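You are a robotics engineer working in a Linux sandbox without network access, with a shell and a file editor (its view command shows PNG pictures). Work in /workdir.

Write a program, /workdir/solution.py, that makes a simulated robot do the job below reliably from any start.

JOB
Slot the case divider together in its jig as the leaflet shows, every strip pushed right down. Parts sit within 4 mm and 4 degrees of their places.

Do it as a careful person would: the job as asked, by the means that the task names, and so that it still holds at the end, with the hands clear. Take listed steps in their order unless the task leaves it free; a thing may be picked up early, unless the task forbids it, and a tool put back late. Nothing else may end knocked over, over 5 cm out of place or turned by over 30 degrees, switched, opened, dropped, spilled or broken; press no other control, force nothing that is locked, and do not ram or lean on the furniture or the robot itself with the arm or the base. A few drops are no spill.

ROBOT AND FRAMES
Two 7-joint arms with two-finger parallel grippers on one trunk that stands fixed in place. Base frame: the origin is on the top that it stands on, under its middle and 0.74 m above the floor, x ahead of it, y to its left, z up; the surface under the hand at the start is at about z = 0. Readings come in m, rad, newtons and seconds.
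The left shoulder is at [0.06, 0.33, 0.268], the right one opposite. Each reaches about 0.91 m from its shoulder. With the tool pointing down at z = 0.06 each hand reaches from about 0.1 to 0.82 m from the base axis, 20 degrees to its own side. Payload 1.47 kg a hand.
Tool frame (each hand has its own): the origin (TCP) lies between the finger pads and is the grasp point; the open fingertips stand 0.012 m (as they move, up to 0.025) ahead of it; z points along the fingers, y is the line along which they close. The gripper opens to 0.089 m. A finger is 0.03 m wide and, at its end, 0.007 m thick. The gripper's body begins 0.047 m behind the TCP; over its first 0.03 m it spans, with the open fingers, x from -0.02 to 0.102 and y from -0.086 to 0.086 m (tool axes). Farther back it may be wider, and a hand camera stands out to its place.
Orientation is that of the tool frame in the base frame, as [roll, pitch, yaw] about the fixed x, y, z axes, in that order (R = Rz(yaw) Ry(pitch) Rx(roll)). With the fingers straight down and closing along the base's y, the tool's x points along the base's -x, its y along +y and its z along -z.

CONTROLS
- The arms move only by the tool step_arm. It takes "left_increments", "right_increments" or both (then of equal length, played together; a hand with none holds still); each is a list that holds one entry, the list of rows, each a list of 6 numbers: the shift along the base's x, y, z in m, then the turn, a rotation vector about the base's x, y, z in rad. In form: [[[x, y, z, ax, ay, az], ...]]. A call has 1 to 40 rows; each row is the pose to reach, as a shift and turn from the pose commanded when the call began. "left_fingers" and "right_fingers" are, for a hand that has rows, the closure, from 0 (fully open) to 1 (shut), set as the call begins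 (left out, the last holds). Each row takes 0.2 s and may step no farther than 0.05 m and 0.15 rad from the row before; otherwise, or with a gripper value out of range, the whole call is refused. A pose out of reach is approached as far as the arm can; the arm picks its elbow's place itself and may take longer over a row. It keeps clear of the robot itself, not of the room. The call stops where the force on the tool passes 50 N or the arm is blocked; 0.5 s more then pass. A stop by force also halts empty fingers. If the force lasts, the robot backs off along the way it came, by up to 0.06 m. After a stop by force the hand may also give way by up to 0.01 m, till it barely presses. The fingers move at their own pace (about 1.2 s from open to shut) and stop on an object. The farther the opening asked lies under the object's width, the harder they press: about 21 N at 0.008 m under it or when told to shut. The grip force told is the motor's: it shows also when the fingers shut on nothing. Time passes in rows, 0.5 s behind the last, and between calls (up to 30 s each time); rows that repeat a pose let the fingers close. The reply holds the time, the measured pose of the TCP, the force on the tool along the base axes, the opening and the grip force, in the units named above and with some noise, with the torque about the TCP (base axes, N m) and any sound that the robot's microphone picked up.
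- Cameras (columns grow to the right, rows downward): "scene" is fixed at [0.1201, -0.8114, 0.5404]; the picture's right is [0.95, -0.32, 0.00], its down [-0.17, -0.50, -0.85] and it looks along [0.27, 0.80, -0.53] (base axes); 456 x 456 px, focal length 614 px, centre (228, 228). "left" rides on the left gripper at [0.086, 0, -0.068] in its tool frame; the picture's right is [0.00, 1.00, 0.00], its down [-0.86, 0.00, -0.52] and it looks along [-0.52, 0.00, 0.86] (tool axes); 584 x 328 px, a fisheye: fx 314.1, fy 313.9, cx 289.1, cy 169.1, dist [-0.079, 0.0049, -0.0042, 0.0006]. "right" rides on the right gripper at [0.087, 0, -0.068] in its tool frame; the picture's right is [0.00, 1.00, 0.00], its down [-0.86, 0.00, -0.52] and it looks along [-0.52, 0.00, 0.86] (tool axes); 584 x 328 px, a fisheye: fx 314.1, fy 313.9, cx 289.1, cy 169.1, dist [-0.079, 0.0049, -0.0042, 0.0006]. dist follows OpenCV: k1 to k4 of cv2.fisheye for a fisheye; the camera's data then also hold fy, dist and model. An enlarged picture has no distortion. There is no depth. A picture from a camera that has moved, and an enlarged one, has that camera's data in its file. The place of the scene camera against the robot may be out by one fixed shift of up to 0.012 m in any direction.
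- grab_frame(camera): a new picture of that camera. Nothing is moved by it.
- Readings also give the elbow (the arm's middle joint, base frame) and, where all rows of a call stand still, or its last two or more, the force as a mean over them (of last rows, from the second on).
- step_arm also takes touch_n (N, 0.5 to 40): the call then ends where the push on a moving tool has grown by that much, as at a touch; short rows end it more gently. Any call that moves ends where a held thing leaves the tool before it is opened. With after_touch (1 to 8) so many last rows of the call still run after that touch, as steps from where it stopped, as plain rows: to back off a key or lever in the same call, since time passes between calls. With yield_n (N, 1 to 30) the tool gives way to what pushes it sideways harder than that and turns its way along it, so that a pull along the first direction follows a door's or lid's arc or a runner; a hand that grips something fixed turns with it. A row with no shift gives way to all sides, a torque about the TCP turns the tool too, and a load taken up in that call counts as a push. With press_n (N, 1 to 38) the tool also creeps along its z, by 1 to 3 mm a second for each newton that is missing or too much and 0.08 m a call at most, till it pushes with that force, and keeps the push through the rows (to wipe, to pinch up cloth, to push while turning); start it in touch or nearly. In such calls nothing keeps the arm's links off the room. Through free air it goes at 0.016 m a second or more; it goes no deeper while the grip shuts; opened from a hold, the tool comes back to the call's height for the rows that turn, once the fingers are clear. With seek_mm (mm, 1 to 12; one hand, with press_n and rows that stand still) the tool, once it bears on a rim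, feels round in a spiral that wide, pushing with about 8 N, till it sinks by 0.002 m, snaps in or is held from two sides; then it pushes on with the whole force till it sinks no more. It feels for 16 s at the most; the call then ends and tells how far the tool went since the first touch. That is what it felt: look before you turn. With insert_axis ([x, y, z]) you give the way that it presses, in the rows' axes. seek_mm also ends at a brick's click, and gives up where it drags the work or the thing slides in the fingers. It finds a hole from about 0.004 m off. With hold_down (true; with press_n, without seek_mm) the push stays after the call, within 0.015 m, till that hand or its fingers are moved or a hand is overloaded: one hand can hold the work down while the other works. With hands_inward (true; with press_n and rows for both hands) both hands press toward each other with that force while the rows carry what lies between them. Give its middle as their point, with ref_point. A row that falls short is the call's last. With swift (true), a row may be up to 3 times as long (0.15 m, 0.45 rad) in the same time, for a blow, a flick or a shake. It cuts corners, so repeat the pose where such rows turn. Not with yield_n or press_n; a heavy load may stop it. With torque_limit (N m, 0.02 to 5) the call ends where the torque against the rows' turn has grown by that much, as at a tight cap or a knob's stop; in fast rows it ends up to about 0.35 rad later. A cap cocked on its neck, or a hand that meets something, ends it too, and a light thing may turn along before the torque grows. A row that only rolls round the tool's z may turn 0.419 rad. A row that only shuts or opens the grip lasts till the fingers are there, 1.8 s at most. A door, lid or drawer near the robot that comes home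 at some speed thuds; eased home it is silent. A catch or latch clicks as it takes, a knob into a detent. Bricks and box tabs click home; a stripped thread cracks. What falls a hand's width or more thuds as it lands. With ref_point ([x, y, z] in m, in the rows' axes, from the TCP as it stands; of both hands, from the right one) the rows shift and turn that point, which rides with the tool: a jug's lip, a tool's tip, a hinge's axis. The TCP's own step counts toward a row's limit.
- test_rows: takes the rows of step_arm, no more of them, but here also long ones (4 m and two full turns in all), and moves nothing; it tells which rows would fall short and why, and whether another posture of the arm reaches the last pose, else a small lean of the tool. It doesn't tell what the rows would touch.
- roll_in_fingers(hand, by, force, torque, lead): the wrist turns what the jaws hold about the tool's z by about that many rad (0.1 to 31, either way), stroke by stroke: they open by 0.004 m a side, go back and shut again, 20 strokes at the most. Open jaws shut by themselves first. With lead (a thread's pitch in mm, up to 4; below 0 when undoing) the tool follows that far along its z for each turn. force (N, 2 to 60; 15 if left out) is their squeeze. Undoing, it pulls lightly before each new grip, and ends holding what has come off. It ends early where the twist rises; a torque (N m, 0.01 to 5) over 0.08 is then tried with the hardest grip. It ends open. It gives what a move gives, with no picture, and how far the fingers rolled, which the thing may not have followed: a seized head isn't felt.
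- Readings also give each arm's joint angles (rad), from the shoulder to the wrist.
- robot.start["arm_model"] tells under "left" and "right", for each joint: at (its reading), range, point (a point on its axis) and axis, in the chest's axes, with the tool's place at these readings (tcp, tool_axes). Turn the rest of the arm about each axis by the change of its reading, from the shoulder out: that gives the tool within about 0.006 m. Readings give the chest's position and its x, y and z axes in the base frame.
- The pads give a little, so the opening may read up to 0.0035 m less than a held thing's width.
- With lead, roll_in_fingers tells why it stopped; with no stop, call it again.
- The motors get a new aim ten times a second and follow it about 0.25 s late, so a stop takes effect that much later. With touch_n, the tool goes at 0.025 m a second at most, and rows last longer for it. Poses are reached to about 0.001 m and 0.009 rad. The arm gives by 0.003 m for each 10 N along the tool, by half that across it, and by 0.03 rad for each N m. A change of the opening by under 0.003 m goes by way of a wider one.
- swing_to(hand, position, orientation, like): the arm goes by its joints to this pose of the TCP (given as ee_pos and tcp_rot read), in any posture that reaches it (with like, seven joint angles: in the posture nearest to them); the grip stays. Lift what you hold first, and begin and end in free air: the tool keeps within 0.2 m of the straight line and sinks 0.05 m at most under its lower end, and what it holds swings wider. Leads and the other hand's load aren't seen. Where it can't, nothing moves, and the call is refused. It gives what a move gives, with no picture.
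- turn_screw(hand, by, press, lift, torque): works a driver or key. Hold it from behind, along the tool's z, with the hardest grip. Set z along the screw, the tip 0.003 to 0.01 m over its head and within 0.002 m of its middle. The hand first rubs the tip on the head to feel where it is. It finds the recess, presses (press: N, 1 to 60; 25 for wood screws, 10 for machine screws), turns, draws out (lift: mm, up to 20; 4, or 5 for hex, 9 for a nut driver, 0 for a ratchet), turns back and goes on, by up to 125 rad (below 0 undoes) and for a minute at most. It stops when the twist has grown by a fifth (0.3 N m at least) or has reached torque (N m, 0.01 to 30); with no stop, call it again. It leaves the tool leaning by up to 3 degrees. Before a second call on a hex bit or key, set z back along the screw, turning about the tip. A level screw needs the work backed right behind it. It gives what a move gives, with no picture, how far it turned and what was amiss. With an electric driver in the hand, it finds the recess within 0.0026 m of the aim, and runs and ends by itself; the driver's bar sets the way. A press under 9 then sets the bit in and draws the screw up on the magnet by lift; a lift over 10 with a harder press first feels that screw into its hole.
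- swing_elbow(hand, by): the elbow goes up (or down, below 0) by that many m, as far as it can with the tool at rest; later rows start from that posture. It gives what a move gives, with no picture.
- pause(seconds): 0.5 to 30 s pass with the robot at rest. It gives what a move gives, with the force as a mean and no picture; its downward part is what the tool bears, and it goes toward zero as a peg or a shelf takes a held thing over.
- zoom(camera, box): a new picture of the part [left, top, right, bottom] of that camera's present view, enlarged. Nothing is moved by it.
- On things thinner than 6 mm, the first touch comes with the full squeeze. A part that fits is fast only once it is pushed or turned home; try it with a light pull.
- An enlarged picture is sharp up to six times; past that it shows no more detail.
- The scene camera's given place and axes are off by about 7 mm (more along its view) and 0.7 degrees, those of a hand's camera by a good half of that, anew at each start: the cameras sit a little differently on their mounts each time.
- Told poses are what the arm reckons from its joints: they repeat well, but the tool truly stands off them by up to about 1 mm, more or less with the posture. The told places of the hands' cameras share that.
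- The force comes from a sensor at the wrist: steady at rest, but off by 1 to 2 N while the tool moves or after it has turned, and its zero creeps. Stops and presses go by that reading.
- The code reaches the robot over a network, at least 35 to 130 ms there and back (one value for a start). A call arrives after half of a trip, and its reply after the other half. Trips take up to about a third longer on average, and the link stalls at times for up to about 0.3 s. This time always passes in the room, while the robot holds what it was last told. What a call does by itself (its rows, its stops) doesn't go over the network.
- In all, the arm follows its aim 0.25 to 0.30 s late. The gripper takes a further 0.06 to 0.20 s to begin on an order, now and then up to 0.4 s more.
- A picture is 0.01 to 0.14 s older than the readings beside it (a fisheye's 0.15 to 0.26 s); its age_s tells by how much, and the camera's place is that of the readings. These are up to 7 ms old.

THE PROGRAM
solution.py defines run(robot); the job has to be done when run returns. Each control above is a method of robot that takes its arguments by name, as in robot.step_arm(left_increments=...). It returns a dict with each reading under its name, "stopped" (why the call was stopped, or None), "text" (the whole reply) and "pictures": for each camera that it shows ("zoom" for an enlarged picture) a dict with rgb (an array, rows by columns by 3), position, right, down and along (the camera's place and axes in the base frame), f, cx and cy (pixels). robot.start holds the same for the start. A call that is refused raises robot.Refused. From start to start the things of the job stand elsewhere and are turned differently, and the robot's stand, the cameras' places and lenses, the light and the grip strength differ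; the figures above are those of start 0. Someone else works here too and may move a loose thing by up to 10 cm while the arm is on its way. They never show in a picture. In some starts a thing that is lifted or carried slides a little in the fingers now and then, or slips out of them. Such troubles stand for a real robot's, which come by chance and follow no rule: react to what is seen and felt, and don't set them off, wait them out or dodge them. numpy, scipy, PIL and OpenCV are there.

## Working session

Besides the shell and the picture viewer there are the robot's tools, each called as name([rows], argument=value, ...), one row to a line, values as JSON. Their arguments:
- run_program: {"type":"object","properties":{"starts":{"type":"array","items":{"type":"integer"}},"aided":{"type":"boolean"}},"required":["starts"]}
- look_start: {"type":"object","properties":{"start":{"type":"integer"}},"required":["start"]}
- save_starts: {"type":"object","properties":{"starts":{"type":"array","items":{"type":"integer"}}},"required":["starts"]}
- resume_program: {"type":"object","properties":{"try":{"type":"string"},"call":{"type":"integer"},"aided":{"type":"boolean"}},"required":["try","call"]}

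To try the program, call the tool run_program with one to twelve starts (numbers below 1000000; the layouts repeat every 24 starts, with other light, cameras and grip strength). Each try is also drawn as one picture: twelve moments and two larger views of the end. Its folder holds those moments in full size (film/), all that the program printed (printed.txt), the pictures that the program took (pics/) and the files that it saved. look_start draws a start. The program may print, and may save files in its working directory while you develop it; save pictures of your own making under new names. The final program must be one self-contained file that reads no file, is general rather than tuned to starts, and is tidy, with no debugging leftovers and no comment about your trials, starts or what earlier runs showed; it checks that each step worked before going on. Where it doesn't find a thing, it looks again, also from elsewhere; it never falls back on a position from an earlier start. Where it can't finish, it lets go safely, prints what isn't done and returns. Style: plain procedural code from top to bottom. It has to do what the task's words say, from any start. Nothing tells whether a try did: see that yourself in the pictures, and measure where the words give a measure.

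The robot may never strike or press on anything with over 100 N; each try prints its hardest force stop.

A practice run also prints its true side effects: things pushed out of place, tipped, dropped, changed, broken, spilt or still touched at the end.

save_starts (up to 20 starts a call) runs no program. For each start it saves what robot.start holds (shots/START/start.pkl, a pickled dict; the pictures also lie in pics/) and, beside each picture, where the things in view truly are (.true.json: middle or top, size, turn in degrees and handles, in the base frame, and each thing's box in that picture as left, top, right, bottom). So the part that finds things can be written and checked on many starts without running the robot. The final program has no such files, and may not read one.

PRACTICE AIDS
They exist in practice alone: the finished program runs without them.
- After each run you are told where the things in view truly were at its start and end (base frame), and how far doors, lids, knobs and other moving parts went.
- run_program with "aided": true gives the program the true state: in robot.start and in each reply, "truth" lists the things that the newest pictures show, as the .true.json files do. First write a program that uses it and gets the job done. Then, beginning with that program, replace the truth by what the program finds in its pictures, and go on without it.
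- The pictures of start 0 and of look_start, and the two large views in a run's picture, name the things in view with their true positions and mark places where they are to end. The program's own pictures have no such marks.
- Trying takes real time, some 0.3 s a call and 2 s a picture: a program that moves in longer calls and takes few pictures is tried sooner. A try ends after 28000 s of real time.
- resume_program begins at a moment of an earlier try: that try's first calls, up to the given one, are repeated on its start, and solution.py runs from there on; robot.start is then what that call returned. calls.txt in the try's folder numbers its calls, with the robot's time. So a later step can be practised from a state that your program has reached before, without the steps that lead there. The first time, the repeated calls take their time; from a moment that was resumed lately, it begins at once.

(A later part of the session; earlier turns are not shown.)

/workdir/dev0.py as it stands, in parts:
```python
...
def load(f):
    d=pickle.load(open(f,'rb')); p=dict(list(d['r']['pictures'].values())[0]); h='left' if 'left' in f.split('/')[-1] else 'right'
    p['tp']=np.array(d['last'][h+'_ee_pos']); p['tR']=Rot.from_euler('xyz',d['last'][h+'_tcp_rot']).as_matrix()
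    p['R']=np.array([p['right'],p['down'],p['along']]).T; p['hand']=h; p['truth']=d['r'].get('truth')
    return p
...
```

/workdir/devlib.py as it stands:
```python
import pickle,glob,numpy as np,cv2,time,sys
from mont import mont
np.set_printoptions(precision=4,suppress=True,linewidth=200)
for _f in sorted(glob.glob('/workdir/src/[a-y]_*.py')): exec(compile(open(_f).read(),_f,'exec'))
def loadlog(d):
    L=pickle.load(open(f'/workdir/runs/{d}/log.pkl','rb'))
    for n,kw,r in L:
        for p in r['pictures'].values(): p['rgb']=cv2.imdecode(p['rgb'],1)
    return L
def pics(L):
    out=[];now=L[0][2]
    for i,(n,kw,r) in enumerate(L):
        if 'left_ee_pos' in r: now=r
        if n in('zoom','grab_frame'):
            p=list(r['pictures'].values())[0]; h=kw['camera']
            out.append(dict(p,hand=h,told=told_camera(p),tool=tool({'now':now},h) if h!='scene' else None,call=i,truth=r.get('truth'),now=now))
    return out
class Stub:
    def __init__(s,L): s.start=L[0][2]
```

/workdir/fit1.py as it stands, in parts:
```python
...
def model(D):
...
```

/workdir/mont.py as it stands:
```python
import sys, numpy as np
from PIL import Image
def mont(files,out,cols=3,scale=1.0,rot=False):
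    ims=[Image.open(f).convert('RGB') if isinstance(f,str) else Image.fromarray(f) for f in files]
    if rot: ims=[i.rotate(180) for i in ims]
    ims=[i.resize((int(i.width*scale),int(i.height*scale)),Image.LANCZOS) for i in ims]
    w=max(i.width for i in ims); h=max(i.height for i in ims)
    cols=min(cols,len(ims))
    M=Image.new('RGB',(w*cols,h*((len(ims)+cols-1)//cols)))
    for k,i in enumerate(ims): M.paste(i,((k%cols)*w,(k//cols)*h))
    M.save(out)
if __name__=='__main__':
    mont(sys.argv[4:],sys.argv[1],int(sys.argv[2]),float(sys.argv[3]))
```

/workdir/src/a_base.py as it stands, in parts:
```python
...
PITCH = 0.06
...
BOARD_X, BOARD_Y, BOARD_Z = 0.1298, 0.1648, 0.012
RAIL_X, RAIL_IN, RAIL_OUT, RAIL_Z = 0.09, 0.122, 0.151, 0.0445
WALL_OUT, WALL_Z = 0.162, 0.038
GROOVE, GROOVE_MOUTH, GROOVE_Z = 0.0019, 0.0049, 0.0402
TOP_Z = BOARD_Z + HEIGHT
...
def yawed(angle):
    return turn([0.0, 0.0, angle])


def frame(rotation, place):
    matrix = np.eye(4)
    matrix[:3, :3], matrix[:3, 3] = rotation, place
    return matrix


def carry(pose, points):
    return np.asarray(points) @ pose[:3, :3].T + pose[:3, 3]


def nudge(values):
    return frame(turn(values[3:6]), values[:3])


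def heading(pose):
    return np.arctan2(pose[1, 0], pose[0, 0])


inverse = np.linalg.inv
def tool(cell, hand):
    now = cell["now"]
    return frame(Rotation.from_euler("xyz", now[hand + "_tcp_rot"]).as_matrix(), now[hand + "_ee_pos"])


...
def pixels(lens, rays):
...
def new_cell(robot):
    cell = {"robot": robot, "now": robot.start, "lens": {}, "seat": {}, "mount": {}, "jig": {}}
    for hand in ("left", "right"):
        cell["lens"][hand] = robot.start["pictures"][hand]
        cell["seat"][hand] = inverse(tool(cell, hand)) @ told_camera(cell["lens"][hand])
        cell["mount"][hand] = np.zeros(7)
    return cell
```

View /tmp/a.png

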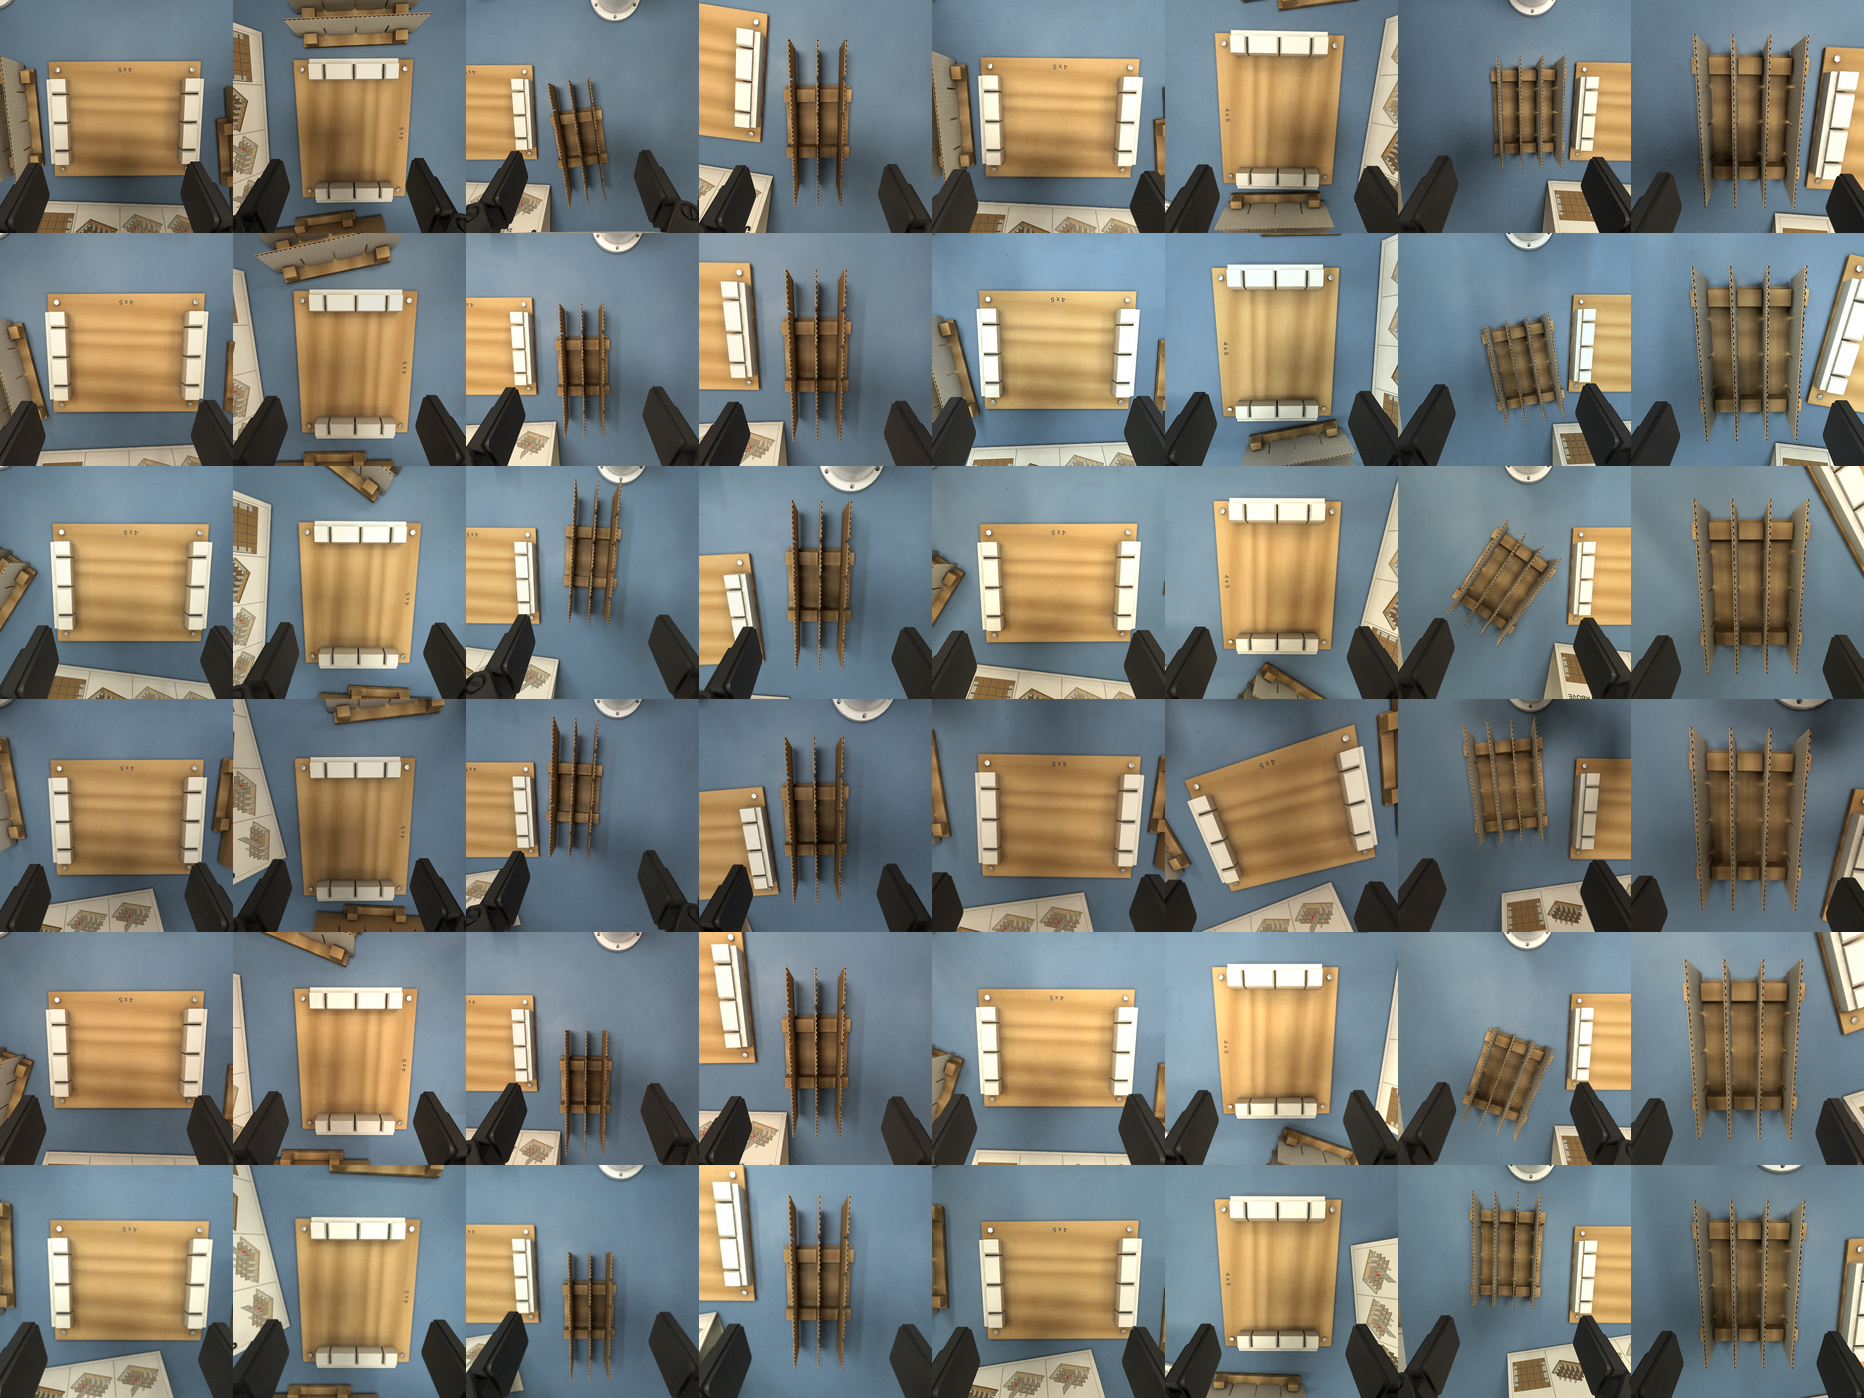

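```bash
cd /workdir; python3 -c "
from devlib import *
L=loadlog('006_start11')
for i,(n,kw,r) in enumerate(L):
    if 'left_ee_pos' in r: print(i,n,r['clock'],r['stopped'],r['right_ee_pos'],r['right_tcp_rot'],r['right_joint angles'],r['right_elbow'],[l for l in r['text'].split('\n') if not l.startswith(('left_','right_','clock','chest'))])
for i in range(24):
    d=pickle.load(open(f'shots/{i}/start.pkl','rb')); print(i,d['left_joint angles'],d['right_joint angles'])
" | cut -c1-420
```

```text
0 start 0.0 None [0.4734, -0.4189, 0.3057] [-3.14, 0.0, 3.141] [-1.098, -0.281, 0.782, 2.018, 0.201, 1.332, 2.756] [0.0719, -0.2729, 0.5599] []
1 step_arm 2.0 None [0.3603, -0.3997, 0.2993] [-3.14, 0.0, 3.141] [-0.956, -0.71, 0.531, 2.351, 0.34, 1.435, 2.557] [-0.0089, -0.1871, 0.5198] ["left joints allow a turn about the tool's z of: [0.698, -5.585]", "right joints allow a turn about the tool's z of: [1.047, -6.283]"]
3 step_arm 4.9 None [0.3605, -0.3998, 0.3005] [-3.14, 0.0, 3.141] [-0.956, -0.71, 0.531, 2.347, 0.339, 1.438, 2.559] [-0.0089, -0.1871, 0.5198] ["left joints allow a turn about the tool's z of: [1.745, -4.363]", "right joints allow a turn about the tool's z of: [0.873, -6.283]"]
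5 step_arm 7.8 None [0.3593, -0.4004, 0.3004] [-3.14, 0.0, 3.141] [-0.956, -0.712, 0.527, 2.351, 0.337, 1.438, 2.555] [-0.0091, -0.186, 0.519] ["left joints allow a turn about the tool's z of: [2.094, -3.84]", "right joints allow a turn about the tool's z of: [1.222, -6.283]"]
7 step_arm 11.9 None [0.3597, -0.4004, 0.2997] [3.135, 0.002, -3.142] [-0.955, -0.709, 0.524, 2.351, 0.342, 1.438, 2.553] [-0.009, -0.1871, 0.5201] ["left joints allow a turn about the tool's z of: [0.873, -5.061]", "right joints allow a turn about the tool's z of: [0.873, -6.283]"]
9 step_arm 15.1 None [0.3597, -0.4004, 0.2997] [3.135, 0.002, -3.142] [-0.955, -0.709, 0.524, 2.351, 0.342, 1.438, 2.553] [-0.009, -0.1871, 0.5201] ["left joints allow a turn about the tool's z of: [0.175, -5.934]"]
12 step_arm 17.0 None [0.3597, -0.4003, 0.2997] [3.135, 0.002, -3.142] [-0.955, -0.709, 0.524, 2.351, 0.342, 1.438, 2.553] [-0.009, -0.1871, 0.5201] ["left joints allow a turn about the tool's z of: [2.094, -6.283]"]
14 pause 18.2 None [0.3597, -0.4003, 0.2997] [3.135, 0.002, -3.142] [-0.955, -0.709, 0.524, 2.351, 0.342, 1.438, 2.553] [-0.009, -0.1871, 0.5201] []
15 step_arm 21.2 None [0.3652, -0.0698, 0.3297] [-3.14, -0.391, -3.137] [-1.401, -0.977, 1.194, 1.623, 0.881, 2.239, 3.021] [0.0691, -0.093, 0.4479] ["left joints allow a turn about the tool's z of: [1.571, -6.283]", "right joints allow a turn about the tool's z of: [0.349, -6.283]"]
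17 step_arm 22.9 None [0.3454, -0.0473, 0.2975] [-3.1, -0.243, 2.834] [-1.641, -1.655, 0.684, 1.785, 1.347, 2.695, 3.06] [0.1138, -0.038, 0.2841] ["right hand out of reach, approached as far as the arm can: row 5 (row 5: the arm would meet the robot's body; short by 0.015 m and 0.105 rad)", "left joints allow a turn about the tool's z of: [1.571, -6.283]", "right joints allow a turn about the tool's z of: [0.0, -6.28
19 step_arm 24.0 None [0.3455, -0.0474, 0.2986] [-3.101, -0.245, 2.835] [-1.641, -1.651, 0.686, 1.782, 1.346, 2.695, 3.06] [0.114, -0.038, 0.285] ["right hand out of reach, approached as far as the arm can: row 2 (row 2: the arm would meet the robot's body; short by 0.002 m and 0.105 rad)", "left joints allow a turn about the tool's z of: [1.571, -6.283]", "right joints allow a turn about the tool's z of: [0.0, -6.28
21 step_arm 25.5 None [0.3289, -0.059, 0.2488] [-3.131, -0.124, 2.989] [-1.557, -1.89, 0.639, 2.039, 1.386, 2.653, 2.878] [0.087, -0.0379, 0.216] ["right hand out of reach, approached as far as the arm can: row 4 (row 4: the arm would meet the robot's body; short by 0.025 m and 0.087 rad)", "left joints allow a turn about the tool's z of: [1.571, -6.283]", "right joints allow a turn about the tool's z of: [0.175, 0.0
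23 step_arm 28.4 None [0.376, -0.3656, 0.3236] [3.14, -0.386, 3.14] [-2.033, -1.318, 0.948, 1.862, 0.693, 2.251, 1.962] [0.221, -0.1019, 0.3709] ["right joints allow a turn about the tool's z of: [1.571, -5.934]"]
26 step_arm 30.4 None [0.3037, -0.3837, 0.2447] [-3.138, -0.295, -3.037] [-1.806, -1.517, 0.923, 2.353, 0.728, 2.044, 1.758] [0.1689, -0.0569, 0.316] ["right joints allow a turn about the tool's z of: [1.745, -5.934]"]
28 pause 31.6 None [0.3039, -0.3836, 0.2448] [-3.138, -0.295, -3.037] [-1.806, -1.517, 0.923, 2.351, 0.728, 2.044, 1.758] [0.1689, -0.0569, 0.316] []
0 [0.468, -0.115, 0.03, 2.066, 0.003, 1.189, -2.646] [1.365, -0.614, -0.787, 2.133, -0.422, 1.48, -2.423]
1 [0.777, -0.318, -0.14, 2.086, -0.045, 1.372, -2.489] [1.162, -0.571, -0.923, 2.164, -0.456, 1.368, -2.717]
2 [0.468, -0.112, 0.031, 2.08, 0.003, 1.173, -2.644] [1.288, -0.773, -0.689, 2.107, -0.463, 1.67, -2.433]
3 [0.565, -0.182, 0.113, 1.908, 0.021, 1.415, -2.466] [1.628, -0.757, -0.951, 1.948, -0.597, 1.674, -2.375]
4 [0.764, -0.302, -0.122, 2.035, -0.035, 1.405, -2.487] [1.384, -0.578, -0.829, 2.185, -0.422, 1.388, -2.417]
5 [0.737, -0.243, -0.07, 1.955, -0.017, 1.429, -2.471] [1.267, -0.606, -1.056, 2.189, -0.538, 1.321, -2.695]
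6 [0.625, -0.188, 0.059, 1.981, 0.012, 1.346, -2.461] [1.183, -0.527, -0.899, 2.178, -0.417, 1.332, -2.679]
7 [0.257, 0.07, 0.298, 1.635, -0.019, 1.438, -2.585] [1.264, -0.801, -0.714, 2.22, -0.49, 1.581, -2.426]
8 [0.808, -0.208, -0.119, 2.047, -0.026, 1.3, -2.442] [1.257, -0.546, -1.07, 2.126, -0.489, 1.33, -2.759]
9 [1.494, -0.368, -0.908, 2.066, -0.297, 1.316, -2.445] [-1.585, 0.789, 1.922, 2.014, -0.731, 1.487, -2.602]
10 [0.859, -0.293, -0.199, 2.107, -0.059, 1.323, -2.459] [1.1, -0.595, -0.436, 2.143, -0.239, 1.55, -2.403]
11 [0.698, -0.168, -0.002, 2.061, 0.0, 1.25, -2.443] [-1.098, -0.281, 0.782, 2.018, 0.201, 1.332, 2.756]
12 [1.035, -0.358, -0.372, 2.178, -0.131, 1.3, -2.421] [1.061, -0.585, -0.422, 2.217, -0.23, 1.471, -2.416]
13 [0.653, -0.271, -0.01, 2.089, -0.003, 1.325, -2.501] [-1.489, -0.297, 0.476, 2.155, 0.141, 1.255, 2.066]
14 [1.056, -0.342, -0.368, 2.033, -0.124, 1.429, -2.416] [1.36, -0.627, -0.789, 2.152, -0.435, 1.471, -2.419]
15 [0.862, -0.298, -0.208, 2.135, -0.061, 1.3, -2.459] [1.319, -0.705, -0.742, 2.145, -0.454, 1.559, -2.423]
16 [1.059, -0.368, -0.375, 2.018, -0.133, 1.47, -2.421] [1.353, -0.634, -0.78, 2.149, -0.433, 1.484, -2.423]
17 [0.503, -0.028, 0.063, 1.925, 0.002, 1.244, -2.576] [1.316, -0.716, -0.73, 2.128, -0.454, 1.588, -2.426]
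18 [0.621, -0.187, 0.065, 2.021, 0.014, 1.306, -2.463] [1.342, -0.654, -0.84, 2.3, -0.483, 1.344, -2.405]
19 [0.695, -0.232, -0.028, 1.984, -0.007, 1.389, -2.473] [1.037, -0.737, -0.405, 2.215, -0.269, 1.62, -2.426]
20 [0.232, 0.042, 0.279, 1.775, -0.014, 1.325, -2.628] [1.265, -0.789, -0.73, 2.248, -0.494, 1.541, -2.423]
21 [1.367, -0.258, -0.822, 2.107, -0.201, 1.218, -2.513] [1.295, -0.737, -0.759, 2.239, -0.483, 1.496, -2.416]
22 [0.695, -0.23, -0.028, 1.984, -0.007, 1.389, -2.473] [1.283, -0.752, -0.777, 2.3, -0.504, 1.447, -2.417]
23 [0.649, -0.264, -0.005, 2.107, -0.003, 1.3, -2.498] [1.794, -0.531, -1.494, 1.916, -0.55, 1.311, -2.674]
```

```bash
cd /workdir; cat > src/b_vision.py <<'EOF'


# ---------------------------------------------------------------- pictures and edges

def camera(view, mount):
    return view["told"] @ nudge(mount)


def project(view, mount, points):
    rays = carry(inverse(camera(view, mount)), points)
    return pixels(view, rays * [1 + mount[6], 1 + mount[6], 1.0])


def colours(view, spots):
    if "smooth" not in view:
        view["smooth"] = cv2.GaussianBlur(view["rgb"].astype(np.float32), (0, 0), 0.7)
    spots = np.clip(spots, -9, 9000).astype(np.float32)
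    return cv2.remap(view["smooth"], spots, None, cv2.INTER_CUBIC, borderMode=cv2.BORDER_REPLICATE)


def in_picture(view, spots, margin=3):
    return ((spots > margin) & (spots < np.array(view["rgb"].shape[1::-1]) - 1 - margin)).all(-1)


def warmth(rgb):
    return (rgb[..., 0] - rgb[..., 2]) / (rgb[..., 0] + rgb[..., 2] + 20)


def plane(xs, ys, z):
    x, y = np.meshgrid(xs, ys)
    return np.stack([x, y, np.full_like(x, z)], -1)


def hidden(points, eye, solids):
    covered = np.zeros(len(points), bool)
    for pose, boxes in solids:
        start = carry(inverse(pose), points)[:, None]
        ray = carry(inverse(pose), eye) - start + 1e-12
        first, second = (boxes[:, 0] + 1e-4 - start) / ray, (boxes[:, 1] - 1e-4 - start) / ray
        enter, leave = np.minimum(first, second).max(2), np.maximum(first, second).min(2)
        covered |= ((enter < leave) & (leave > 0) & (enter < 1)).any(1)
    return covered


def box(a, b):
    return np.minimum(a, b), np.maximum(a, b)


def wire(segments, spacing):
    points, tangents = [], []
    for a, b in np.array(segments, float):
        length = np.linalg.norm(b - a)
        count = max(2, int(round(length / spacing)))
        points.append(a + np.outer((np.arange(count) + 0.7) / (count + 0.4), b - a))
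        tangents.append(np.tile((b - a) / length, (count, 1)))
    return np.vstack(points), np.vstack(tangents)


def gripper_boxes(gap):
    fingers = [box([-0.02, side * (gap / 2 - 0.002), -0.05], [0.02, side * (gap / 2 + 0.02), 0.028]) for side in (1, -1)]
    return np.array(fingers + [box([-0.04, -0.09, -0.25], [0.04, 0.09, -0.04])])


def jig_model():
    corners = [[x * BOARD_X, y * BOARD_Y, BOARD_Z] for x, y in ((1, 1), (-1, 1), (-1, -1), (1, -1))]
    rim = list(zip(corners, corners[1:] + corners[:1]))
    rails, boxes = [], [box([-BOARD_X, -BOARD_Y, 0.0], corners[0])]
    for side in (1, -1):
        inner, outer, wall = side * RAIL_IN, side * RAIL_OUT, side * WALL_OUT
        rails.append(([-RAIL_X, wall, WALL_Z], [RAIL_X, wall, WALL_Z]))
        boxes.append(box([-RAIL_X, outer, BOARD_Z], [RAIL_X, wall, WALL_Z]))
        for half, z in ((GROOVE, GROOVE_Z), (GROOVE_MOUTH, RAIL_Z)):
            cuts = [-RAIL_X] + [k * PITCH + s * half for k in (-1, 0, 1) for s in (-1, 1)] + [RAIL_X]
            rails += [([x, inner, z], [x, outer, z]) for x in (cuts if z == RAIL_Z else cuts[1:-1])]
            for a, b in zip(cuts[::2], cuts[1::2]):
                boxes.append(box([a, inner, BOARD_Z], [b, outer, z]))
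                if z == RAIL_Z:
                    rails.append(([a, inner, z], [b, inner, z]))
    return {"rim": wire(rim, 0.007), "all": wire(rim + rails, 0.006), "boxes": np.array(boxes),
            "corners": np.array(corners)}


JIG = jig_model()


def find_edges(view, mount, pose, model, solids, reach, by_warmth=False):
    """Searches the picture across the model's visible edges, up to reach metres to each side."""
    points, tangents = model
    world = carry(pose, points)
    eye = camera(view, mount)[:3, 3]
    spots = project(view, mount, world)
    along = project(view, mount, carry(pose, points + 1e-3 * tangents)) - spots
    length = np.linalg.norm(along, axis=1) + 1e-9
    scale = view["f"] / np.maximum(carry(inverse(camera(view, mount)), world)[:, 2], 0.01)
    index = np.flatnonzero(in_picture(view, spots, 6) & (length > 3e-4 * scale)
                           & ~hidden(world, eye, solids + view["grippers"]))
    normals = (along[:, ::-1] * [-1, 1] / length[:, None])[index]
    if not len(index):
        return index, spots[index], normals, scale[index]
    half = int(np.ceil(2 * max(2.0, reach * np.median(scale[index])))) + 1
    offsets = np.arange(-half, half + 1) / 2
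    profile = colours(view, spots[index, None] + offsets[None, :, None] * normals[:, None])
    if by_warmth:
        slope = 300 * (warmth(profile[:, :-2]) - warmth(profile[:, 2:]))
    else:
        slope = np.linalg.norm(profile[:, 2:] - profile[:, :-2], axis=2)
    best = slope.argmax(1)
    good = (best > 0) & (best < slope.shape[1] - 1) & (slope.max(1) > 8)
    before, peak, after = (slope[good, best[good] + k] for k in (-1, 0, 1))
    shift = offsets[1:-1][best[good]] + 0.25 * (before - after) / (before - 2 * peak + after - 1e-9)
    index, normals = index[good], normals[good]
    return index, spots[index] + shift[:, None] * normals, normals, scale[index]


def edge_misses(view, mount, pose, model, found):
    index, spots, normals, scale = found
    return ((project(view, mount, carry(pose, model[0][index])) - spots) * normals).sum(1) / scale


def solve(misses, start, spread, tolerance):
    """Robust Gauss-Newton fit of values whose prior is zero with the given spread."""
    values, spread = np.array(start, float), np.asarray(spread, float)
    here = misses(values)
    slopes = np.stack([(misses(values + 1e-6 * unit) - here) / 1e-6 for unit in np.eye(len(values))], 1)
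    change = np.zeros(len(values))
    for _ in range(12):
        weights = 1 / (tolerance ** 2 + (here + slopes @ change) ** 2)
        normal = slopes.T @ (slopes * weights[:, None]) + np.diag(spread ** -2)
        change = np.linalg.solve(normal, -slopes.T @ (weights * here) - values / spread ** 2)
    return values + change


# ---------------------------------------------------------------- the jig

def spot_jig(view, mount):
    """Rough pose of the jig: a warm board with two pale rails."""
    cell_size = 0.004
    xs, ys = np.arange(-0.33, 0.33, cell_size), np.arange(-0.37, 0.37, cell_size)
    x, y = np.abs(np.meshgrid(np.arange(-37, 38) * cell_size, np.arange(-45, 46) * cell_size))
    rails = (x < RAIL_X) & (y > RAIL_IN) & (y < WALL_OUT)
    board = (x < BOARD_X) & (y < BOARD_Y) & ~((x < RAIL_X) & (y > RAIL_IN))
    eye = camera(view, mount)
    middle = eye[:3, 3] - eye[:3, 2] * eye[2, 3] / eye[2, 2]
    best = (-1.0, None)
    for yaw in np.radians(np.arange(-45, 46, 3)):
        base = frame(yawed(yaw), middle)
        low, high = (colours(view, project(view, mount, carry(base, plane(xs, ys, z)))) for z in (BOARD_Z, RAIL_Z))
        score = (cv2.matchTemplate(warmth(low), board.astype(np.float32), cv2.TM_CCOEFF_NORMED)
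                 + cv2.matchTemplate(high.min(2), rails.astype(np.float32), cv2.TM_CCOEFF_NORMED)) / 2
        row, column = np.unravel_index(score.argmax(), score.shape)
        if score[row, column] > best[0]:
            best = (score[row, column], base @ frame(np.eye(3), [xs[column + 37], ys[row + 45], 0.0]))
    return best


def fit_jig(views, rough):
    """Fits the jig's pose together with the camera's error on its mount."""
    def placed(values):
        return rough @ nudge([values[0], values[1], 0, 0, 0, values[2]])

    values = np.zeros(10)
    for name, reach in (("rim", 0.015), ("rim", 0.008), ("rim", 0.003), ("all", 0.0015), ("all", 0.0012)):
        solids = [(placed(values), JIG["boxes"])]
        found = [find_edges(v, values[3:], placed(values), JIG[name], solids, reach, name == "rim") for v in views]

        def misses(trial):
            return np.concatenate([edge_misses(v, trial[3:], placed(trial), JIG[name], f) for v, f in zip(views, found)])

        values = solve(misses, values, [1, 1, 1] + [0.002] * 3 + [0.004] * 3 + [FSPREAD], reach / 4)
    return placed(values), values[3:], int((np.abs(misses(values)) < 0.0005).sum() / len(views)), np.median(np.abs(misses(values)))
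FSPREAD=0.002
EOF
cat >> devlib.py <<'EOF'
_pics=pics
def pics(L):
    P=_pics(L)
    for p in P: p['grippers']=[(tool({'now':p['now']},h),gripper_boxes(p['now'][h+'_finger_gap'])) for h in('left','right')]
    return P
EOF
cat > t2.py <<'EOF'
from devlib import *
import devlib
for s in (0,4,5,11,12,20):
    L=loadlog(f'006_start{s}'); P=pics(L); cell=new_cell(Stub(L))
    for h,V in (('left',P[:4]),('right',P[7:11])):
        t=time.time(); sc,r=spot_jig(V[0],np.zeros(7)); t1=time.time()
        for mode in (0,1):
            if mode:
                for v in V: v['told']=v['tool']@cell['seat'][h]
            pose,m,n,e=fit_jig(V,r); print(s,h,mode,round(float(sc),2),r[:2,3],pose[:2,3],round(heading(pose),4),m*1000,n,round(e*1000,3),round(t1-t,1),round(time.time()-t1,1))
EOF
python3 t2.py
```

```text
0 left 0 0.77 [ 0.3636 -0.0552] [ 0.3582 -0.0501] -0.0006 [  2.7681  -2.5714 -10.4171   1.6839   1.9088   5.9801   1.2813] 279 0.139 0.3 0.1
0 left 1 0.77 [ 0.3636 -0.0552] [ 0.3595 -0.0508] 0.001 [ 2.0121 -0.8712 -8.4139  3.8077  2.1326  4.4959 -4.8453] 288 0.154 0.3 0.1
0 right 0 0.83 [ 0.3608 -0.0485] [ 0.3586 -0.0503] -0.0073 [-3.828  -2.2258  7.8228 -3.7664  4.5906 -3.5701 -3.1634] 308 0.138 0.3 0.1
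0 right 1 0.83 [ 0.3608 -0.0485] [ 0.3597 -0.0497] -0.0041 [-3.1187 -1.4268  8.0406 -3.4281  4.9799 -6.5949 -3.3269] 306 0.139 0.3 0.1
4 left 0 0.85 [ 0.3652 -0.0523] [ 0.3592 -0.0514] 0.0073 [-0.7742 -1.4746  2.1488  7.2222  2.1577 -1.2607  1.7782] 299 0.145 0.3 0.1
4 left 1 0.85 [ 0.3652 -0.0523] [ 0.3598 -0.0509] 0.0015 [-0.0614 -0.2678  4.0955 10.4341  0.1266  4.2892 -4.5864] 293 0.155 0.3 0.1
4 right 0 0.84 [ 0.3572 -0.0544] [ 0.3598 -0.0503] -0.008 [-0.5956  0.9918  5.3115 -1.191   5.5801 12.2796 -3.2655] 299 0.14 0.3 0.0
4 right 1 0.84 [ 0.3572 -0.0544] [ 0.3598 -0.0498] -0.006 [ 1.163   0.7623  4.4966 -1.0253  3.9121  9.4638 -2.198 ] 271 0.167 0.3 0.1
5 left 0 0.84 [ 0.3592 -0.0431] [ 0.3596 -0.0508] 0.0038 [-7.5712  1.6062 -1.0038 -0.4316  0.8247 -8.2265 -2.4606] 293 0.122 0.2 0.0
5 left 1 0.84 [ 0.3592 -0.0431] [ 0.359  -0.0507] 0.0011 [-7.4559  1.5175  0.0046  1.5886 -0.3817 -5.6295 -5.5788] 289 0.113 0.2 0.1
5 right 0 0.86 [ 0.3568 -0.0513] [ 0.3605 -0.0502] -0.0033 [-0.9345  0.4075  3.7735 -3.0511  3.3232  4.7305 -2.3346] 307 0.116 0.2 0.0
5 right 1 0.86 [ 0.3568 -0.0513] [ 0.3599 -0.0506] -0.0025 [-1.7935 -0.0462  4.2795 -2.6427  4.747   4.0165 -3.7981] 303 0.126 0.2 0.1
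11 left 0 0.8 [ 0.3615 -0.0519] [ 0.3593 -0.0489] -0.0002 [ 0.9403 -2.8318 -8.2995 -3.166  -0.7407  4.5608  0.4712] 282 0.154 0.2 0.0
11 left 1 0.8 [ 0.3615 -0.0519] [ 0.3599 -0.0494] 0.0026 [ 0.0492 -1.9863 -7.0939 -3.0187 -0.8874  2.6499 -2.7126] 289 0.13 0.2 0.1
11 right 0 0.77 [ 0.3568 -0.0523] [ 0.3587 -0.0476] 0.0022 [  2.2943  -0.5515  17.72     2.9071   3.5961 -11.5548  -4.805 ] 303 0.217 0.2 0.0
11 right 1 0.77 [ 0.3568 -0.0523] [ 0.3596 -0.0487] -0.0007 [ 1.2784  0.3664 18.6513  1.9904  2.9607 -8.7338 -6.6974] 300 0.181 0.2 0.1
12 left 0 0.84 [ 0.3607 -0.0493] [ 0.3592 -0.0514] 0.0018 [-0.2157 -0.2084  0.1372  1.0369 -2.9133 -2.9645 -5.7656] 295 0.136 0.2 0.0
12 left 1 0.84 [ 0.3607 -0.0493] [ 0.3595 -0.0505] 0.0102 [ -0.5779   0.8797  -0.2878   2.8673   0.6154 -10.6857  -3.8153] 287 0.148 0.2 0.1
12 right 0 0.85 [ 0.3571 -0.055 ] [ 0.3599 -0.0519] -0.0035 [ 0.6064  2.0582  0.6914 -0.7634  3.79    3.4287 -6.6393] 282 0.175 0.2 0.1
12 right 1 0.85 [ 0.3571 -0.055 ] [ 0.3595 -0.0506] 0.0002 [ 0.9615  0.5252 -1.0992 -5.478   7.4277  1.2471 -1.5316] 291 0.164 0.2 0.1
20 left 0 0.86 [ 0.3556 -0.047 ] [ 0.36   -0.0496] 0.0041 [-3.0631  4.5319  7.6229  1.3676  0.1455 -6.8483 -6.2091] 293 0.162 0.2 0.1
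20 left 1 0.86 [ 0.3556 -0.047 ] [ 0.3609 -0.0498] -0.0069 [-2.1724  5.3155  7.7765  1.7673 -4.6288  4.1444 -6.7429] 292 0.172 0.2 0.1
20 right 0 0.84 [ 0.3556 -0.047 ] [ 0.3581 -0.0498] -0.0125 [ 1.7513 -1.0035 -1.5365 -8.2235 -9.6235 11.3146 -1.1805] 256 0.211 0.2 0.1
20 right 1 0.84 [ 0.3556 -0.047 ] [ 0.3586 -0.0499] -0.0111 [ 1.014  -1.0134 -1.8469 -9.6685 -7.9775  8.9744  1.0451] 293 0.19 0.2 0.1
```

```bash
cd /workdir; cat > t3.py <<'EOF'
from devlib import *
rows=[]
for s in (0,4,11,20):
    L=loadlog(f'006_start{s}'); P=pics(L)
    for h,V,v,nm in (('left',P[:4],P[6],'long'),('right',P[7:11],P[13],'short')):
        sc,r=spot_jig(V[0],np.zeros(7)); pose,m,n,e=fit_jig(V,r)
        for t in [t for t in v['truth'] if t['name']==nm+' divider strip'][:2]:
            F=frame(yawed(np.radians(t['yaw'])),t['centre'][:2]+[0])
            im=colours(v,project(v,m,carry(F,plane(np.arange(-.17,.17,.0002),np.arange(-.006,.006,.0002),TOP_Z)))); rows.append(im)
            g=im[22:38].mean((0,2)); g=g-uniform_filter1d(g,60); sp=abs(np.fft.rfft(g,32768)); print(s,h,32768*.2/sp.argmax(),v['f'])
mont([np.clip(np.vstack(rows),0,255).astype(np.uint8)],'/tmp/a.png')
EOF
python3 t3.py
```

```text
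0 left 3.8893768545994067 440.3
0 left 7.801904761904762 440.3
0 right 7.737426210153483 448.1
0 right 7.6830011723329426 448.1
4 left 7.792627824019025 435.0
4 left 7.792627824019025 435.0
4 right 7.70105757931845 454.7
4 right 7.692018779342724 454.7
11 left 7.867466986794718 436.8
11 left 7.848622754491019 436.8
11 right 14.661297539149889 450.9
11 right 3.8370023419203747 450.9
20 left 7.792627824019025 435.0
20 left 7.783372921615202 435.0
20 right 7.674004683840749 448.1
20 right 7.783372921615202 448.1
```

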